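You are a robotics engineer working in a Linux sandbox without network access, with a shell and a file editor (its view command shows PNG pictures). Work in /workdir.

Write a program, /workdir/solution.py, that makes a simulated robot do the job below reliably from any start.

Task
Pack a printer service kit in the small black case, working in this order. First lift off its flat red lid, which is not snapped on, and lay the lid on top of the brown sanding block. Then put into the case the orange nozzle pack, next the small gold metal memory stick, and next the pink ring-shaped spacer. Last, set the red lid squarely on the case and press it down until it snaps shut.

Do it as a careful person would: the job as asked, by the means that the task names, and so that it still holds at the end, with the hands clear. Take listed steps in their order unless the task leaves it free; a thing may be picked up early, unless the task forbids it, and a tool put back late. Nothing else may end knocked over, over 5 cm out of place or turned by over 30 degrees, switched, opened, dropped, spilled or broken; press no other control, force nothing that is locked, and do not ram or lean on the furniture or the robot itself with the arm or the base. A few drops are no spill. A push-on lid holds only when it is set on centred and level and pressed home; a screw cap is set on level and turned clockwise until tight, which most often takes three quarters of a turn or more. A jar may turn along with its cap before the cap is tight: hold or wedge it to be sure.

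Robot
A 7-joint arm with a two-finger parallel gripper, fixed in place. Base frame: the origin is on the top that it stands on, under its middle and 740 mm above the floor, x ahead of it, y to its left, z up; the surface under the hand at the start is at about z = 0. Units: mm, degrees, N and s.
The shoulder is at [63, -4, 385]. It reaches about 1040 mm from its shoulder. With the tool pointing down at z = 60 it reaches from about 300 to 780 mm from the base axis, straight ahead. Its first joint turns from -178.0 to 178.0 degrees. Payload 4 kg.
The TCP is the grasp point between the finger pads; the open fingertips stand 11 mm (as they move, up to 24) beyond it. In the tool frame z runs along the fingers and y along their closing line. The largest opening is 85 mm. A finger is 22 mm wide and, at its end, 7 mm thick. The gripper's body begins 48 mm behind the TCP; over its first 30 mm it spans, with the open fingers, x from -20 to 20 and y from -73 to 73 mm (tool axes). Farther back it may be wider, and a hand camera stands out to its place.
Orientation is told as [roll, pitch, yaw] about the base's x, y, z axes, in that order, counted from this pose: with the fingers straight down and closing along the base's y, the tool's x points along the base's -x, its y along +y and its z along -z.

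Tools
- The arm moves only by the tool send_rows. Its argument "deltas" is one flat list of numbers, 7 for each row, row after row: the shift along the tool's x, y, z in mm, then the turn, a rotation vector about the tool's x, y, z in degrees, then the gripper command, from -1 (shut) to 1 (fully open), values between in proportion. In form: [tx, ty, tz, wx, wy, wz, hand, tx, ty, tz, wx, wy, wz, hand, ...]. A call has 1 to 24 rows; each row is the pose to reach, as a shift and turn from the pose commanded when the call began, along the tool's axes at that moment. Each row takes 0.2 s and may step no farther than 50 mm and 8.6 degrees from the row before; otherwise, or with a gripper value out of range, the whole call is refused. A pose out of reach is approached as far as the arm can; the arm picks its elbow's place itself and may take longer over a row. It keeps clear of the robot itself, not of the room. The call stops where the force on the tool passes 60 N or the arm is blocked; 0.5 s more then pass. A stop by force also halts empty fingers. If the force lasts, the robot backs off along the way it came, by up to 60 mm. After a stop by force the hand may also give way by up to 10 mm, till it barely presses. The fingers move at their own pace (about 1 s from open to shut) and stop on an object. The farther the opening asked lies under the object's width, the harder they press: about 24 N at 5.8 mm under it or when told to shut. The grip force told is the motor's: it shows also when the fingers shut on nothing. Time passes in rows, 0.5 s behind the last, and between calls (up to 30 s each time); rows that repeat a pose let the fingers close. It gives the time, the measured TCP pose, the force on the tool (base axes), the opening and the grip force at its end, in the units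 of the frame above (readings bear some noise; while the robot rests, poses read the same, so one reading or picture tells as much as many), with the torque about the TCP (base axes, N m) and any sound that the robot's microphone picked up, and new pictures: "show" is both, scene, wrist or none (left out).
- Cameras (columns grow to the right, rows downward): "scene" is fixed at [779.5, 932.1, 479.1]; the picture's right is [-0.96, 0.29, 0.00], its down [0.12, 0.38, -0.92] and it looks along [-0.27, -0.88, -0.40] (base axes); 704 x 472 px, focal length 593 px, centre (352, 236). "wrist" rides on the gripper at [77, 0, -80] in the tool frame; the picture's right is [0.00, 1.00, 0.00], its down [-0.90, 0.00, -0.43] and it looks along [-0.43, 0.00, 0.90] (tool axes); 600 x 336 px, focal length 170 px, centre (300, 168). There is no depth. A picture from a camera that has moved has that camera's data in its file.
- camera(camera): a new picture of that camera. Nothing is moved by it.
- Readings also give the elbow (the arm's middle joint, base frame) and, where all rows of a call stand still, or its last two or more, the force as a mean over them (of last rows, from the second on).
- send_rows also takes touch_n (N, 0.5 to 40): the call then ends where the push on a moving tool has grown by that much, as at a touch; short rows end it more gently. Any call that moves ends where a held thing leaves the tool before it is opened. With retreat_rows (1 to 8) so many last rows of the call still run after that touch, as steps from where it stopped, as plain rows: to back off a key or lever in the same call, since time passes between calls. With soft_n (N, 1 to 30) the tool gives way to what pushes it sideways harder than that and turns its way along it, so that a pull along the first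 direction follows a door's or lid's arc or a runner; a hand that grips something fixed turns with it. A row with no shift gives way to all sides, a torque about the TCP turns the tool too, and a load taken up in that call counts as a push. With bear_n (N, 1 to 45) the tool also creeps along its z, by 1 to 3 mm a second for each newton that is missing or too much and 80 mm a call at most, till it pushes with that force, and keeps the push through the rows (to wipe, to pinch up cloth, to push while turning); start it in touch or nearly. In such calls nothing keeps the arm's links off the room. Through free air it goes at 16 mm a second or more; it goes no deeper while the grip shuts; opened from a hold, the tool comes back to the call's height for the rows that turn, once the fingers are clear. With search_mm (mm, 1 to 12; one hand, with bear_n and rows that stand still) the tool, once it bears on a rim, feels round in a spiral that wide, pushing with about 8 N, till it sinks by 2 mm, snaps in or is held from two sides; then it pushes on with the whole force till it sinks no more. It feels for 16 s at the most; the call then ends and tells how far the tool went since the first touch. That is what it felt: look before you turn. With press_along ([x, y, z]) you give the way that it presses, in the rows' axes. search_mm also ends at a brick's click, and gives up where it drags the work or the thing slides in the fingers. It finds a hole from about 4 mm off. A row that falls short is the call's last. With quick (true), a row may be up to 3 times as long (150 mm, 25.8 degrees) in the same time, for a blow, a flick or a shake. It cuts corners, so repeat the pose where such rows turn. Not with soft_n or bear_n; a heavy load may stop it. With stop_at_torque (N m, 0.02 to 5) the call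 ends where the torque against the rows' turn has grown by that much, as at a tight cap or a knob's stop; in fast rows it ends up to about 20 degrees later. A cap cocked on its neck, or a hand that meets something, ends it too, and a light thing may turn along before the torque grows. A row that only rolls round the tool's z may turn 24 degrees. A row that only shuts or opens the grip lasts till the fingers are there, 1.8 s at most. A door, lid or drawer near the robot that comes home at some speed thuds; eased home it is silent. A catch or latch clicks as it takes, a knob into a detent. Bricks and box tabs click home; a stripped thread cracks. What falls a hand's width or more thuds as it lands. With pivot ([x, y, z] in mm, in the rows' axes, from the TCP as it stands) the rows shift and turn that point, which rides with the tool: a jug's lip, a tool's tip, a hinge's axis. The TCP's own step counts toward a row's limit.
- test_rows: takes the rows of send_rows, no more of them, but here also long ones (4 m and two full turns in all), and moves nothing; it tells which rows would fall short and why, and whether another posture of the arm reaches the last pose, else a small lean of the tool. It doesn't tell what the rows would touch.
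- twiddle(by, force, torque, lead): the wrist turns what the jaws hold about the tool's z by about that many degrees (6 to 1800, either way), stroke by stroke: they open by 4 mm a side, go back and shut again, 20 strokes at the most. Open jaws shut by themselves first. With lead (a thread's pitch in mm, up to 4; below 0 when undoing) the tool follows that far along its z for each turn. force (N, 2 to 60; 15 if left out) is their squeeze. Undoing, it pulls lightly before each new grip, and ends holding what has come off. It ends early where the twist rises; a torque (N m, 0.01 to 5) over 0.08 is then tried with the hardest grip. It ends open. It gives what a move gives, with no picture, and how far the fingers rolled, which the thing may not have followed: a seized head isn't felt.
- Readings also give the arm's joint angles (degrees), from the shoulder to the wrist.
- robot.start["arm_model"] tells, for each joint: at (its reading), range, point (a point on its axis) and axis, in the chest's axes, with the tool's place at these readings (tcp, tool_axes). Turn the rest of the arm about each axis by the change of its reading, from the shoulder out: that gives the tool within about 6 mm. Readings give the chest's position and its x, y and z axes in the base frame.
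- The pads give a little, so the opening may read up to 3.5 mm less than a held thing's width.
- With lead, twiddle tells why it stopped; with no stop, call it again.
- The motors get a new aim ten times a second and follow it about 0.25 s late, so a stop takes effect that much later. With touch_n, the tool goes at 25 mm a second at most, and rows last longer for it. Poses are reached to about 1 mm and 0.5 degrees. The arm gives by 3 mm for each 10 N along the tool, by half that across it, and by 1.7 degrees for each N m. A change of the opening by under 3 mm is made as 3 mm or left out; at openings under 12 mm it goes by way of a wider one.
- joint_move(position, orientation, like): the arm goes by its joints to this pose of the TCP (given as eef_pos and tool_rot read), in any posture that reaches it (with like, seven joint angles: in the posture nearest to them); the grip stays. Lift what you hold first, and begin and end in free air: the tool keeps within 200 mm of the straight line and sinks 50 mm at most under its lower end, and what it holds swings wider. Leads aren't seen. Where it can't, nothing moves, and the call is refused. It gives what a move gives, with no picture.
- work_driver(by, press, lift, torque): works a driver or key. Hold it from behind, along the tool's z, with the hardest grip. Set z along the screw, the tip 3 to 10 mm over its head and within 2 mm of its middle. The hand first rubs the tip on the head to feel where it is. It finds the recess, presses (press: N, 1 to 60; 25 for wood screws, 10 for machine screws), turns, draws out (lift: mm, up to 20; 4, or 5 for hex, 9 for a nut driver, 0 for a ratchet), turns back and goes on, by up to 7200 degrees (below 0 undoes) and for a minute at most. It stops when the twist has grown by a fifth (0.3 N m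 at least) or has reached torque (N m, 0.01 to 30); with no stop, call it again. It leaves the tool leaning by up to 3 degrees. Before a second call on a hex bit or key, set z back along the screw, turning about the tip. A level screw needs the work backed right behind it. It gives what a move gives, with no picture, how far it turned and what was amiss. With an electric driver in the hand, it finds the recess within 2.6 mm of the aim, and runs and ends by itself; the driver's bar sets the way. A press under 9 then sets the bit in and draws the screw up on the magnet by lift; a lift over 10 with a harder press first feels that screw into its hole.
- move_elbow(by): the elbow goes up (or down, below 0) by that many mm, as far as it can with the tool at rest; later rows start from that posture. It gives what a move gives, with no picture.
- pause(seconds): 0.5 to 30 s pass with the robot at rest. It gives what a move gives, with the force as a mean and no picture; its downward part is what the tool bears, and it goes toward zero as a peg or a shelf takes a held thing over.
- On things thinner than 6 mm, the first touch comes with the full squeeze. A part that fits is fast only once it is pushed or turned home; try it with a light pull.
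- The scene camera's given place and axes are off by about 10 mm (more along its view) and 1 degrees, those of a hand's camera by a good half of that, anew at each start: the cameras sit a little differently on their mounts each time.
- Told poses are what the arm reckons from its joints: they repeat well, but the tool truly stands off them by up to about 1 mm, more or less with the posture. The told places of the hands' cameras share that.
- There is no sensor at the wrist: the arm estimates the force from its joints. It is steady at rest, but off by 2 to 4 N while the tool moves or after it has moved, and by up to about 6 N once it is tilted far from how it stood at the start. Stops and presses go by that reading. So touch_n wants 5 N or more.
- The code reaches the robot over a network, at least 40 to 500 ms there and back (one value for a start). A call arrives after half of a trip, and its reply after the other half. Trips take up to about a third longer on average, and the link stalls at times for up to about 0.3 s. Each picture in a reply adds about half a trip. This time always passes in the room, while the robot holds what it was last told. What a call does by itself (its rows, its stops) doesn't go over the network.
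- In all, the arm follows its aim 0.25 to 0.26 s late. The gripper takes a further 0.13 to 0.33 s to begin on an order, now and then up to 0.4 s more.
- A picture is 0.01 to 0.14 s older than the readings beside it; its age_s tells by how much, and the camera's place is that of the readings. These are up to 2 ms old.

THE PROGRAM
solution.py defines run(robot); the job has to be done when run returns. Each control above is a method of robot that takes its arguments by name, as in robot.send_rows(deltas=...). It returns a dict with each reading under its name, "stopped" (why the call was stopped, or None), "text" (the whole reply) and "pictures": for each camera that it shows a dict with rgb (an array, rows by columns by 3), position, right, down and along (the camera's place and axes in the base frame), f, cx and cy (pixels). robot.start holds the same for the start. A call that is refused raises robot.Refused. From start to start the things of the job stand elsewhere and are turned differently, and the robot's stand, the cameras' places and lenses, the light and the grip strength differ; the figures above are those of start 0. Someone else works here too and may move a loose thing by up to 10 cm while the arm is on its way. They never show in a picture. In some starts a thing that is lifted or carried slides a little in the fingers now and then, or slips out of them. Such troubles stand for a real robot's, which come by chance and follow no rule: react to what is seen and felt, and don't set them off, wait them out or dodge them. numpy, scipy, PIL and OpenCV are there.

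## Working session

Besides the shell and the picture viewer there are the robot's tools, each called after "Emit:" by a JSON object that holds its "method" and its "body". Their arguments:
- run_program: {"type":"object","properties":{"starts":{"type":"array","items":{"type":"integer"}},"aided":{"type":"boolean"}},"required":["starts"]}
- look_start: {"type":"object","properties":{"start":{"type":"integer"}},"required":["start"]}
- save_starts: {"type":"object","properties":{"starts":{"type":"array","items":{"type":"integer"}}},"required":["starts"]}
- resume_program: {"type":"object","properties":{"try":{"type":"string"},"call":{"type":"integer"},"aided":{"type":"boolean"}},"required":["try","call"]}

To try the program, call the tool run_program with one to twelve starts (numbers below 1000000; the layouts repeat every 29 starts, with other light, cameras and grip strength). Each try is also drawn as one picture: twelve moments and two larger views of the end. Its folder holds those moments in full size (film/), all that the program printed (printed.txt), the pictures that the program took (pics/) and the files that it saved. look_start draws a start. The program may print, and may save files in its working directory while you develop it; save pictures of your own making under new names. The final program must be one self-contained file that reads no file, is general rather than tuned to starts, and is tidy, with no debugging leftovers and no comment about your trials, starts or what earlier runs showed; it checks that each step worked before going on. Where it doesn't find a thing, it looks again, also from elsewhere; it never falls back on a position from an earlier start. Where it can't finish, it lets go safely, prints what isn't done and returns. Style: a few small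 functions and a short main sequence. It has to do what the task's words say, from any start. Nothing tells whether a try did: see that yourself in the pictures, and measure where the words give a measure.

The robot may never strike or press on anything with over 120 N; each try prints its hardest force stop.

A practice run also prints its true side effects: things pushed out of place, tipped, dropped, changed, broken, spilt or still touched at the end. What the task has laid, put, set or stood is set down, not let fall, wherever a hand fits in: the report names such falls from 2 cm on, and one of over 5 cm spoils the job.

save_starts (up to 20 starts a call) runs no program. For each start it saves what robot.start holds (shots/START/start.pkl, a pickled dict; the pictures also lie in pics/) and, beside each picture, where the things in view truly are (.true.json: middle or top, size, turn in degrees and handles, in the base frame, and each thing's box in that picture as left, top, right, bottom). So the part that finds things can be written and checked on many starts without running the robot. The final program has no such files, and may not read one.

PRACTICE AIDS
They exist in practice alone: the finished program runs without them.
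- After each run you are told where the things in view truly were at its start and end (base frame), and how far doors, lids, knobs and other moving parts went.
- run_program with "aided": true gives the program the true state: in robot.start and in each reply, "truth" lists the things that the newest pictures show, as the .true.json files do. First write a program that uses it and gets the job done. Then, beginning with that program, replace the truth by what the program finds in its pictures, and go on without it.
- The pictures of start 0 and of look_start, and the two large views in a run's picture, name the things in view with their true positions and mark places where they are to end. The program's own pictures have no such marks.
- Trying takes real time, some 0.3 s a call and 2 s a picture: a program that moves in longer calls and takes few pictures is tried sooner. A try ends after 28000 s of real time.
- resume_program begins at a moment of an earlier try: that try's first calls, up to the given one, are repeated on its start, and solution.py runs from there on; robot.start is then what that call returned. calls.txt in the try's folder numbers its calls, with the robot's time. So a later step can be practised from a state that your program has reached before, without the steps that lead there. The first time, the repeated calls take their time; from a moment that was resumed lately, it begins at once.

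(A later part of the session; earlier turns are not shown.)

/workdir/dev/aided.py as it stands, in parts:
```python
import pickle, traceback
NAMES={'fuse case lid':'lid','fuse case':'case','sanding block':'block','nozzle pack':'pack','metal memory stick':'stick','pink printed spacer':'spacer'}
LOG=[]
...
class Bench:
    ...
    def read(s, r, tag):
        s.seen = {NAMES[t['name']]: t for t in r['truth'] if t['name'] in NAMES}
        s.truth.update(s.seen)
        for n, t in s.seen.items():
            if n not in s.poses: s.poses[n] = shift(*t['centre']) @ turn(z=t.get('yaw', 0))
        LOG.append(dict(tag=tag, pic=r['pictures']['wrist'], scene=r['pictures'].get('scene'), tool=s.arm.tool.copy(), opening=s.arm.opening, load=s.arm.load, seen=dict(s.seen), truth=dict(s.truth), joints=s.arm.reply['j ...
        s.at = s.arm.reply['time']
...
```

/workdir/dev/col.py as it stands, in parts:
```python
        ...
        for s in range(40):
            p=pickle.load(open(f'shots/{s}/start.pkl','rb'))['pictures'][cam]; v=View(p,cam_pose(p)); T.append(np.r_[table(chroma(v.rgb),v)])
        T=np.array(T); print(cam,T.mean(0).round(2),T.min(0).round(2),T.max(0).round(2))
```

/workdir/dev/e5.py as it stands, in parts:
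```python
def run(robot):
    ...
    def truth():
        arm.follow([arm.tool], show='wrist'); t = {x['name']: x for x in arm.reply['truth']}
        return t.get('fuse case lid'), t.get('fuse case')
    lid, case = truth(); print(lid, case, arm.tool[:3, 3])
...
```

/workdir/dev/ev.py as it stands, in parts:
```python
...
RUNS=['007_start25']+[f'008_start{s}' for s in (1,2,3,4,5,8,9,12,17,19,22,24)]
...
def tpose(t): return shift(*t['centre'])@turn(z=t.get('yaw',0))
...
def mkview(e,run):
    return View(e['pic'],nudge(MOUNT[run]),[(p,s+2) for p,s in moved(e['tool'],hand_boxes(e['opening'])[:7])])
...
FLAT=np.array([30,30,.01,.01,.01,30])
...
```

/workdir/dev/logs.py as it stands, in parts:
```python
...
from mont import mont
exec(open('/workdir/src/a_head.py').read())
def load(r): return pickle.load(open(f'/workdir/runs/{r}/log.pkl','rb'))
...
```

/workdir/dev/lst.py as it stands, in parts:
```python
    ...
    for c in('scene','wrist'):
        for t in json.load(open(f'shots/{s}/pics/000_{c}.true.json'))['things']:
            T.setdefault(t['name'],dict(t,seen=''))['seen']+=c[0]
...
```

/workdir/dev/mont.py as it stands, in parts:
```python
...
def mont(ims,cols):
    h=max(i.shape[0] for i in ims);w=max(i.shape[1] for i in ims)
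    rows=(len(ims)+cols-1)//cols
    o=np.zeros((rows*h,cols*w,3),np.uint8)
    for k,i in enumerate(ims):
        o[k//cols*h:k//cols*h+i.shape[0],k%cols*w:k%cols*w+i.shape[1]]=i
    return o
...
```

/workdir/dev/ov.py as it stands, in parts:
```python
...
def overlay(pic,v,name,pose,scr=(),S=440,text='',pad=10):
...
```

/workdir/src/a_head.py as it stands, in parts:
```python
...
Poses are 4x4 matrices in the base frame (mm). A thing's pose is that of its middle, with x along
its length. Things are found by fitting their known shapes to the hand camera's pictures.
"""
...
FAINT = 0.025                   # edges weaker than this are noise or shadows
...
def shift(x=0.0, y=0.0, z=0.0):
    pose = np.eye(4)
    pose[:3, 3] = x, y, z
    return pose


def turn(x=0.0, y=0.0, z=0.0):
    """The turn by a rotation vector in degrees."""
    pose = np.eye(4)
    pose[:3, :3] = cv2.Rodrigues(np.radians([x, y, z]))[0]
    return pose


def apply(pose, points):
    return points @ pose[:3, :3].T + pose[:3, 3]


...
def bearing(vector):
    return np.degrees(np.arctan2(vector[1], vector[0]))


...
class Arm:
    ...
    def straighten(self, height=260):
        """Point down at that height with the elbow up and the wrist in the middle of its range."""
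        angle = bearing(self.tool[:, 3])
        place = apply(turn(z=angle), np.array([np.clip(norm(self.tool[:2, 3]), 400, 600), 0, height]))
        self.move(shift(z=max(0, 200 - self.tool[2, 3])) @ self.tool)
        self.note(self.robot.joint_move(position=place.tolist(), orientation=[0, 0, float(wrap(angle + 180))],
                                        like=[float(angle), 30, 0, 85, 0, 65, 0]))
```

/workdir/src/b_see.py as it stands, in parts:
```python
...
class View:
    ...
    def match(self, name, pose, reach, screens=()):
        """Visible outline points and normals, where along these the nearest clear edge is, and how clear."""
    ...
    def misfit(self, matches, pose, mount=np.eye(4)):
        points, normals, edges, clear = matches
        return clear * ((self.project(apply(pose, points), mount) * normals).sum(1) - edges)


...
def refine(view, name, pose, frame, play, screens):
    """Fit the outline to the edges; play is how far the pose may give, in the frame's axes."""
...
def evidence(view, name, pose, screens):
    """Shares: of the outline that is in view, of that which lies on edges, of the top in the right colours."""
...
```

View /tmp/a.png

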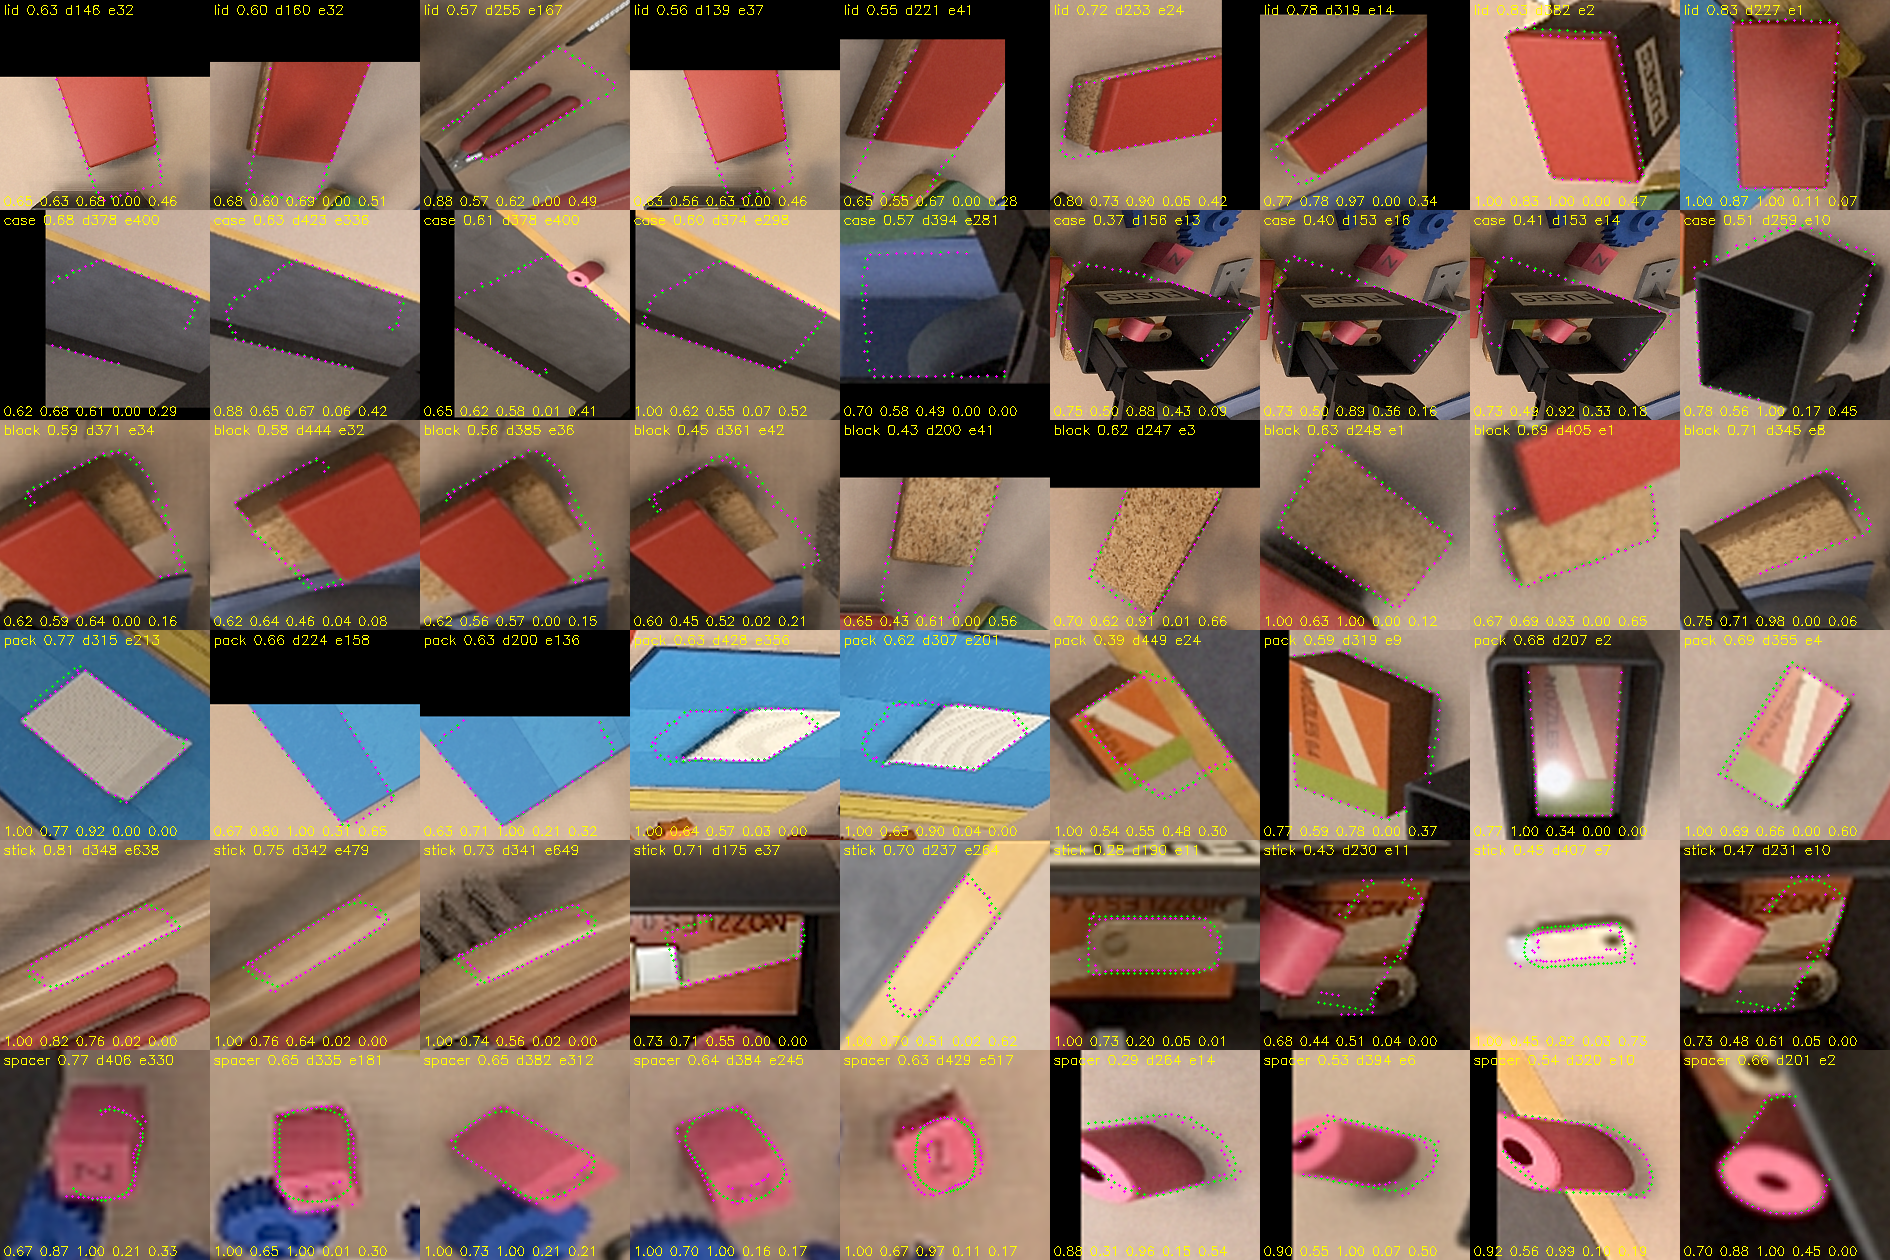

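```bash
cd /workdir && cat > dev/noise.py <<'E'
import sys; sys.path.insert(0,'/workdir/dev')
from ov import *
ims=[]
for run in RUNS:
    E=[e for e in load(run) if e['tag']=='stick']
    if not E: continue
    e=E[0]; v=mkview(e,run); T=tpose(e['truth']['stick']); c=norm(v.edges,axis=2)**.5
    P=refine(v,'stick',T,shift(*T[:3,3]),FLAT,[]); m=v.match('stick',P,1.5); cl=m[3]; con=FAINT*np.sqrt(cl/(1-cl+1e-9)); off=v.misfit(m,P)/np.maximum(cl,1e-6)
    print(run,'noise',np.percentile(c[v.masks['table']>0],[50,95]).round(3),'stick',np.percentile(con,[10,25,50,90]).round(3),np.round(evidence(v,'stick',P,[]),2),np.round(np.median(off),2))
    ims.append(overlay(e['pic'],v,'stick',P,[],S=320,pad=14))
cv2.imwrite('/tmp/a.png',mont(ims,6))
E
python3 dev/noise.py
```

```text
007_start25 noise [0.006 0.018] stick [0.038 0.043 0.076 0.18 ] [1.   0.75 0.9  0.   0.25] 0.12
008_start1 noise [0.011 0.025] stick [0.059 0.085 0.12  0.223] [1.   0.79 0.86 0.   0.05] 0.02
008_start2 noise [0.014 0.029] stick [0.048 0.066 0.146 0.206] [1.   0.77 0.86 0.01 0.39] 0.22
008_start3 noise [0.01  0.024] stick [0.    0.019 0.065 0.165] [1.   0.65 0.94 0.   0.15] 0.02
008_start4 noise [0.01  0.021] stick [0.085 0.124 0.169 0.258] [1.   0.79 0.94 0.   0.44] 0.28
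008_start5 noise [0.009 0.017] stick [0.034 0.058 0.123 0.196] [1.   0.79 0.85 0.   0.19] -0.03
008_start8 noise [0.009 0.024] stick [0.062 0.077 0.099 0.237] [1.   0.7  0.84 0.   0.03] 0.4
008_start9 noise [0.01  0.019] stick [0.052 0.069 0.08  0.143] [1.   0.77 0.89 0.02 0.33] 0.34
008_start12 noise [0.013 0.025] stick [0.051 0.072 0.097 0.206] [1.   0.81 1.   0.02 0.25] 0.31
008_start17 noise [0.007 0.016] stick [0.043 0.057 0.075 0.143] [1.   0.78 0.99 0.01 0.43] 0.15
008_start19 noise [0.013 0.027] stick [0.    0.062 0.085 0.236] [1.   0.77 0.93 0.01 0.23] 0.09
008_start22 noise [0.007 0.024] stick [0.    0.041 0.105 0.33 ] [1.   0.71 0.93 0.   0.31] 0.0
```

View /tmp/a.png

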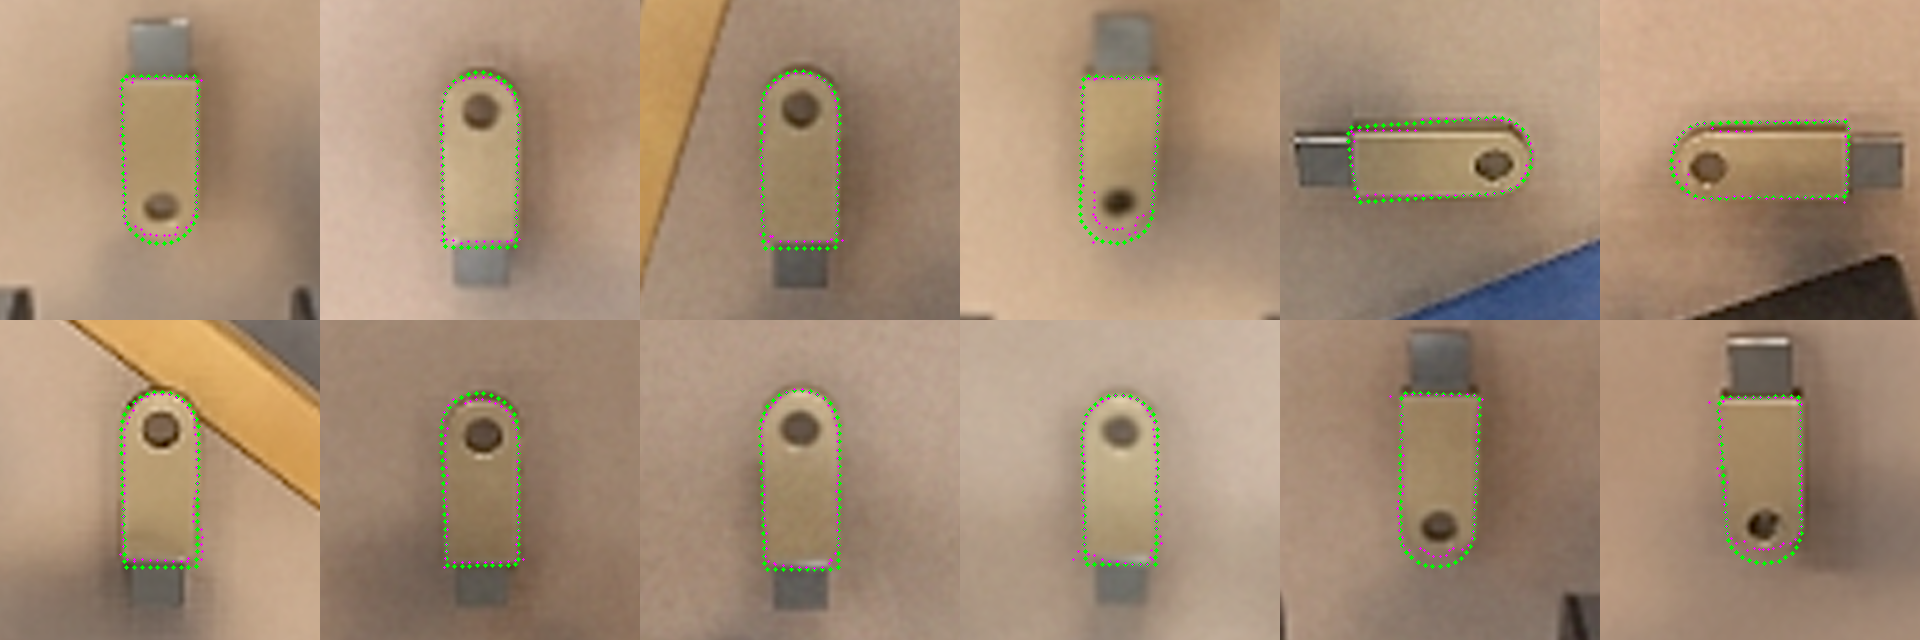

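```bash
cd /workdir && python3 - <<'E'
import pickle,json,numpy as np,cv2
exec(open('src/a_head.py').read())
NAMES={'fuse case lid':'lid','sanding block':'block','nozzle pack':'pack','metal memory stick':'stick','pink printed spacer':'spacer'}
COL={'lid':(0,0,255),'block':(40,100,160),'pack':(0,160,255),'stick':(0,255,255),'spacer':(255,100,255)}
im=np.full((1100,1400,3),30,np.uint8); D={n:[] for n in COL}; other={}
P=lambda p:(int(p[0]*0.9+300),int(620-p[1]*0.9))
for s in range(29):
    T={}
    for c in('scene','wrist'):
        for t in json.load(open(f'shots/{s}/pics/000_{c}.true.json'))['things']: T[t['name']]=t
    d=pickle.load(open(f'shots/{s}/start.pkl','rb')); pl=T['spare build plate']
    F=shift(750,140)@turn(z=180)@inv(shift(*pl['centre'][:2])@turn(z=pl['yaw']))
    for n,t in T.items():
        if 'centre' not in t: continue
        p=apply(F,np.array(t['centre']))
        if n in NAMES: cv2.circle(im,P(p),5,COL[NAMES[n]],-1); D[NAMES[n]].append(norm(np.array(t['centre'][:2])-d['eef_pos'][:2]))
        elif n!='fuse case': other.setdefault(n,[]).append((*p,t.get('foot_top_z',[0,0])[1]))
    cv2.drawMarker(im,P(apply(F,np.array(d['eef_pos']))),(255,255,255),0,10); cv2.drawMarker(im,P(F[:3,3]),(0,255,0),1,10)
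for n,a in other.items():
    m=np.median(a,0); cv2.circle(im,P(m),3,(200,200,200),-1); cv2.putText(im,f'{n[:14]} {m[3]:.0f}',P(m),0,.38,(120,220,120) if m[3]<70 else (120,120,255),1)
for n,a in D.items(): print(n,np.percentile(a,[0,50,90,100]).round())
for k in range(-300,1300,100): cv2.putText(im,str(k),P((k,-500)),0,.4,(255,255,255),1); cv2.putText(im,str(k),P((-320,k)),0,.4,(255,255,255),1)
cv2.imwrite('/tmp/a.png',im)
E
```

```text
Traceback (most recent call last):
  File "<stdin>", line 11, in <module>
KeyError: 'spare build plate'
```

View /tmp/a.png

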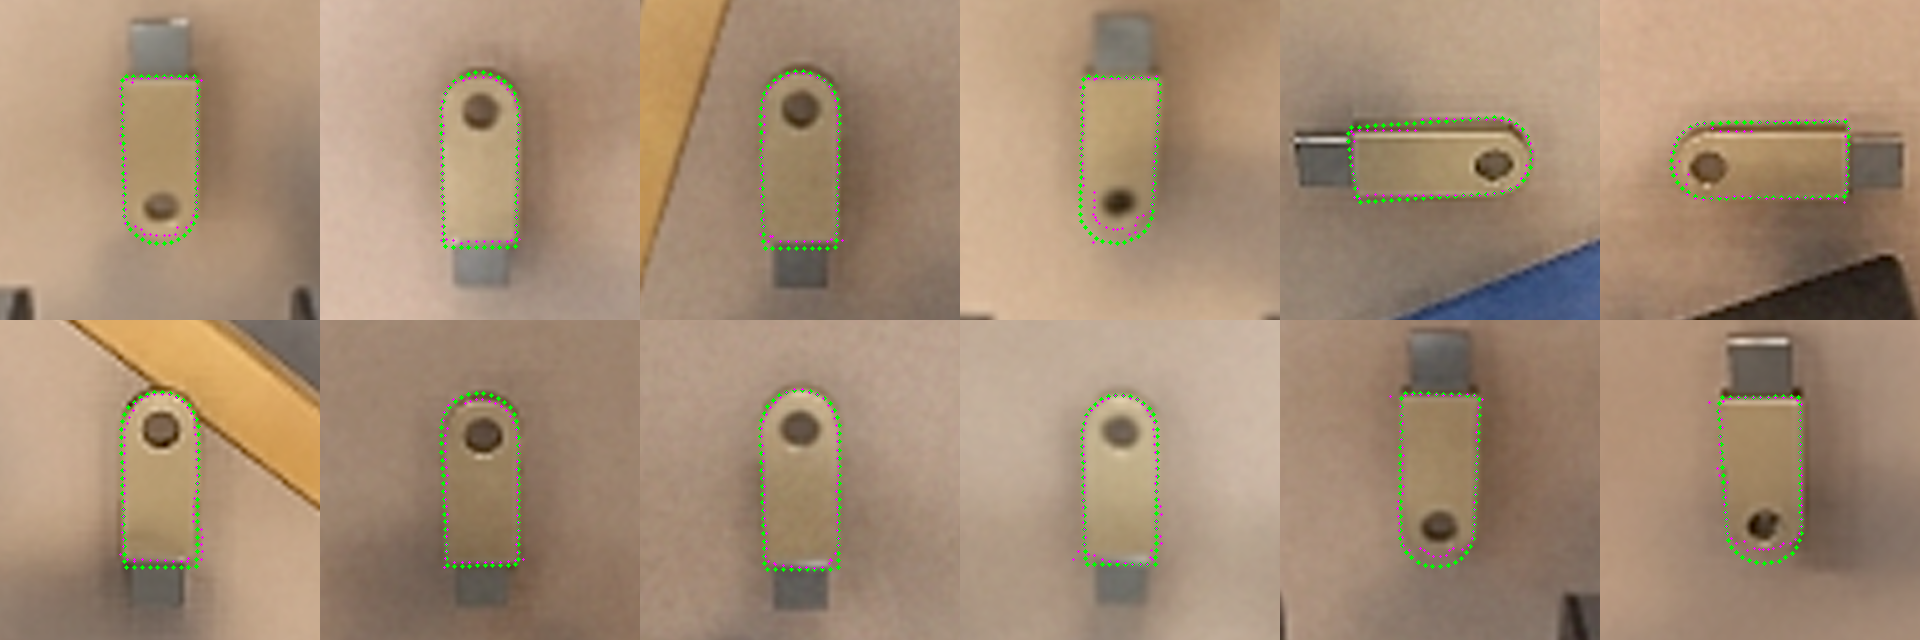

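```bash
cd /workdir && python3 - <<'E'
import json
from collections import Counter
C=Counter()
for s in range(29):
    T={}
    for c in('scene','wrist'):
        for t in json.load(open(f'shots/{s}/pics/000_{c}.true.json'))['things']: T[t['name']]=t
    C.update(list(T)); 
    if s in(0,1,8,25,9): print(s,T.get('sponge'))
print(C)
E
grep -h "truly" runs/008_start3/*.txt | head -3 | cut -c1-1500; ls runs/008_start3
```

```text
0 {'name': 'sponge', 'centre': [250.0, 100.0, 16.0], 'corners': [[227.0, 51.0, 29.0], [287.0, 60.0, 3.0], [273.0, 149.0, 3.0], [213.0, 140.0, 3.0]], 'top_z': 32.0, 'box': [119, 0, 198, 55]}
1 {'name': 'sponge', 'centre': [250.0, 150.0, 16.0], 'corners': [[227.0, 101.0, 29.0], [287.0, 110.0, 3.0], [273.0, 199.0, 3.0], [214.0, 190.0, 3.0]], 'top_z': 32.0, 'box': [309, 0, 364, 40]}
8 {'name': 'sponge', 'centre': [200.0, -250.0, 16.0], 'corners': [[151.0, -227.0, 29.0], [161.0, -287.0, 3.0], [249.0, -272.0, 3.0], [240.0, -213.0, 3.0]], 'top_z': 32.0, 'box': [360, 153, 390, 190]}
9 None
25 {'name': 'sponge', 'centre': [150.0, -200.0, 16.0], 'corners': [[101.0, -177.0, 29.0], [110.0, -237.0, 3.0], [199.0, -223.0, 3.0], [190.0, -163.0, 3.0]], 'top_z': 32.0, 'box': [409, 0, 466, 63]}
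Counter({'fuse case lid': 29, 'sanding block': 29, 'nozzle pack': 29, 'fuse case': 29, 'metal memory stick': 29, 'pink printed spacer': 29, 'sponge': 22, 'steel tweezers': 18, 'tweezer leaf': 17, 'pink printed cube': 16, 'grey printed bracket': 15, 'blue printed gear': 10, 'cross screwdriver': 10, 'blue printed hook': 10, 'green printed cube': 9, 'wire brush': 7, 'stuck first layer': 5, 'spare build plate': 4, 'hex key': 4, 'white printed spacer': 3, 'masking tape': 2, 'ruler': 2, 'parts bin': 1, 'orange filament spool': 1, 'insulating tape': 1, 'microfibre cloth': 1})
calls.txt
film
film.png
log.pkl
pics
printed.txt
solution.py
```

```bash
cd /workdir && python3 - <<'E'
import pickle,json,numpy as np,cv2
exec(open('src/a_head.py').read())
NAMES={'fuse case lid':'lid','sanding block':'block','nozzle pack':'pack','metal memory stick':'stick','pink printed spacer':'spacer'}
COL={'lid':(0,0,255),'block':(40,100,160),'pack':(0,160,255),'stick':(0,255,255),'spacer':(255,100,255)}
im=np.full((900,1300,3),30,np.uint8); D={n:[] for n in COL}; other={}
P=lambda p:(int(p[0]*0.9+300),int(480-p[1]*0.9))
for s in range(29):
    T={}
    for c in('scene','wrist'):
        for t in json.load(open(f'shots/{s}/pics/000_{c}.true.json'))['things']: T[t['name']]=t
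    d=pickle.load(open(f'shots/{s}/start.pkl','rb'))
    for n,t in T.items():
        if n in NAMES: D[NAMES[n]].append(norm(np.array(t['centre'][:2])-d['eef_pos'][:2]))
    if 'sponge' not in T: continue
    pl=T['sponge']; a=bearing(np.subtract(pl['corners'][2],pl['corners'][0]))-bearing([46,98]); a=round(a/45)*45
    F=shift(250,150)@inv(shift(*pl['centre'][:2])@turn(z=a))
    for n,t in T.items():
        if 'centre' not in t: continue
        p=apply(F,np.array(t['centre']))
        if n in NAMES: cv2.circle(im,P(p),5,COL[NAMES[n]],-1)
        elif n!='fuse case': other.setdefault(n,[]).append((*p,t.get('foot_top_z',[0,0])[1]))
    cv2.drawMarker(im,P(apply(F,np.array(d['eef_pos']))),(255,255,255),0,10); cv2.drawMarker(im,P(F[:3,3]),(0,255,0),1,10)
    if s==0: F0=F; d0=d
for n,a in other.items():
    m=np.median(a,0); cv2.circle(im,P(m),3,(200,200,200),-1); cv2.putText(im,f'{n[:14]} {m[3]:.0f}',P(m),0,.38,(120,220,120) if m[3]<70 else (120,120,255),1)
for n,a in D.items(): print(n,np.percentile(a,[0,50,90,100]).round())
for k in range(-300,1100,100): cv2.putText(im,str(k),P((k,-440)),0,.4,(255,255,255),1); cv2.putText(im,str(k),P((-320,k)),0,.4,(255,255,255),1)
p=d0['pictures']['scene']
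for n,px,z in (('bin front',(225,207),0),('bin2 front',(350,194),0),('spray',(160,190),0),('shelf edge',(55,13),420),('shelf edge',(435,1),420),('spool',(40,330),0),('wall',(100,183),0),('wall',(470,143),0),('edge',(120,470),0),('edge',(700,310),0),('glue',(143,248),0),('stand',(600,222),0),('stand',(497,165),0)):
    r=np.array(p['right'])*(px[0]-p['cx'])+np.array(p['down'])*(px[1]-p['cy'])+np.array(p['along'])*p['f']; q=np.array(p['position'])+r*(z-p['position'][2])/r[2]; q=apply(F0,q)
    cv2.putText(im,'+'+n,P(q),0,.45,(255,200,100),1); print(n,q.round())
cv2.imwrite('/tmp/a.png',im)
E
```

```text
lid [ 35. 194. 336. 391.]
block [ 49. 189. 397. 419.]
pack [ 82. 368. 524. 547.]
stick [ 41. 283. 467. 584.]
spacer [ 17. 235. 438. 546.]
bin front [ 684. -324.    0.]
bin2 front [ 383. -326.    0.]
spray [ 826. -493.   -0.]
shelf edge [ 971. -360.  420.]
shelf edge [ -30. -796.  420.]
spool [1003.  124.    0.]
wall [ 973. -595.    0.]
wall [-126. -684.    0.]
edge [875. 450.   0.]
edge [ 15. 366.   0.]
glue [ 861. -141.    0.]
stand [-79.   6.   0.]
stand [ -84. -440.    0.]
```

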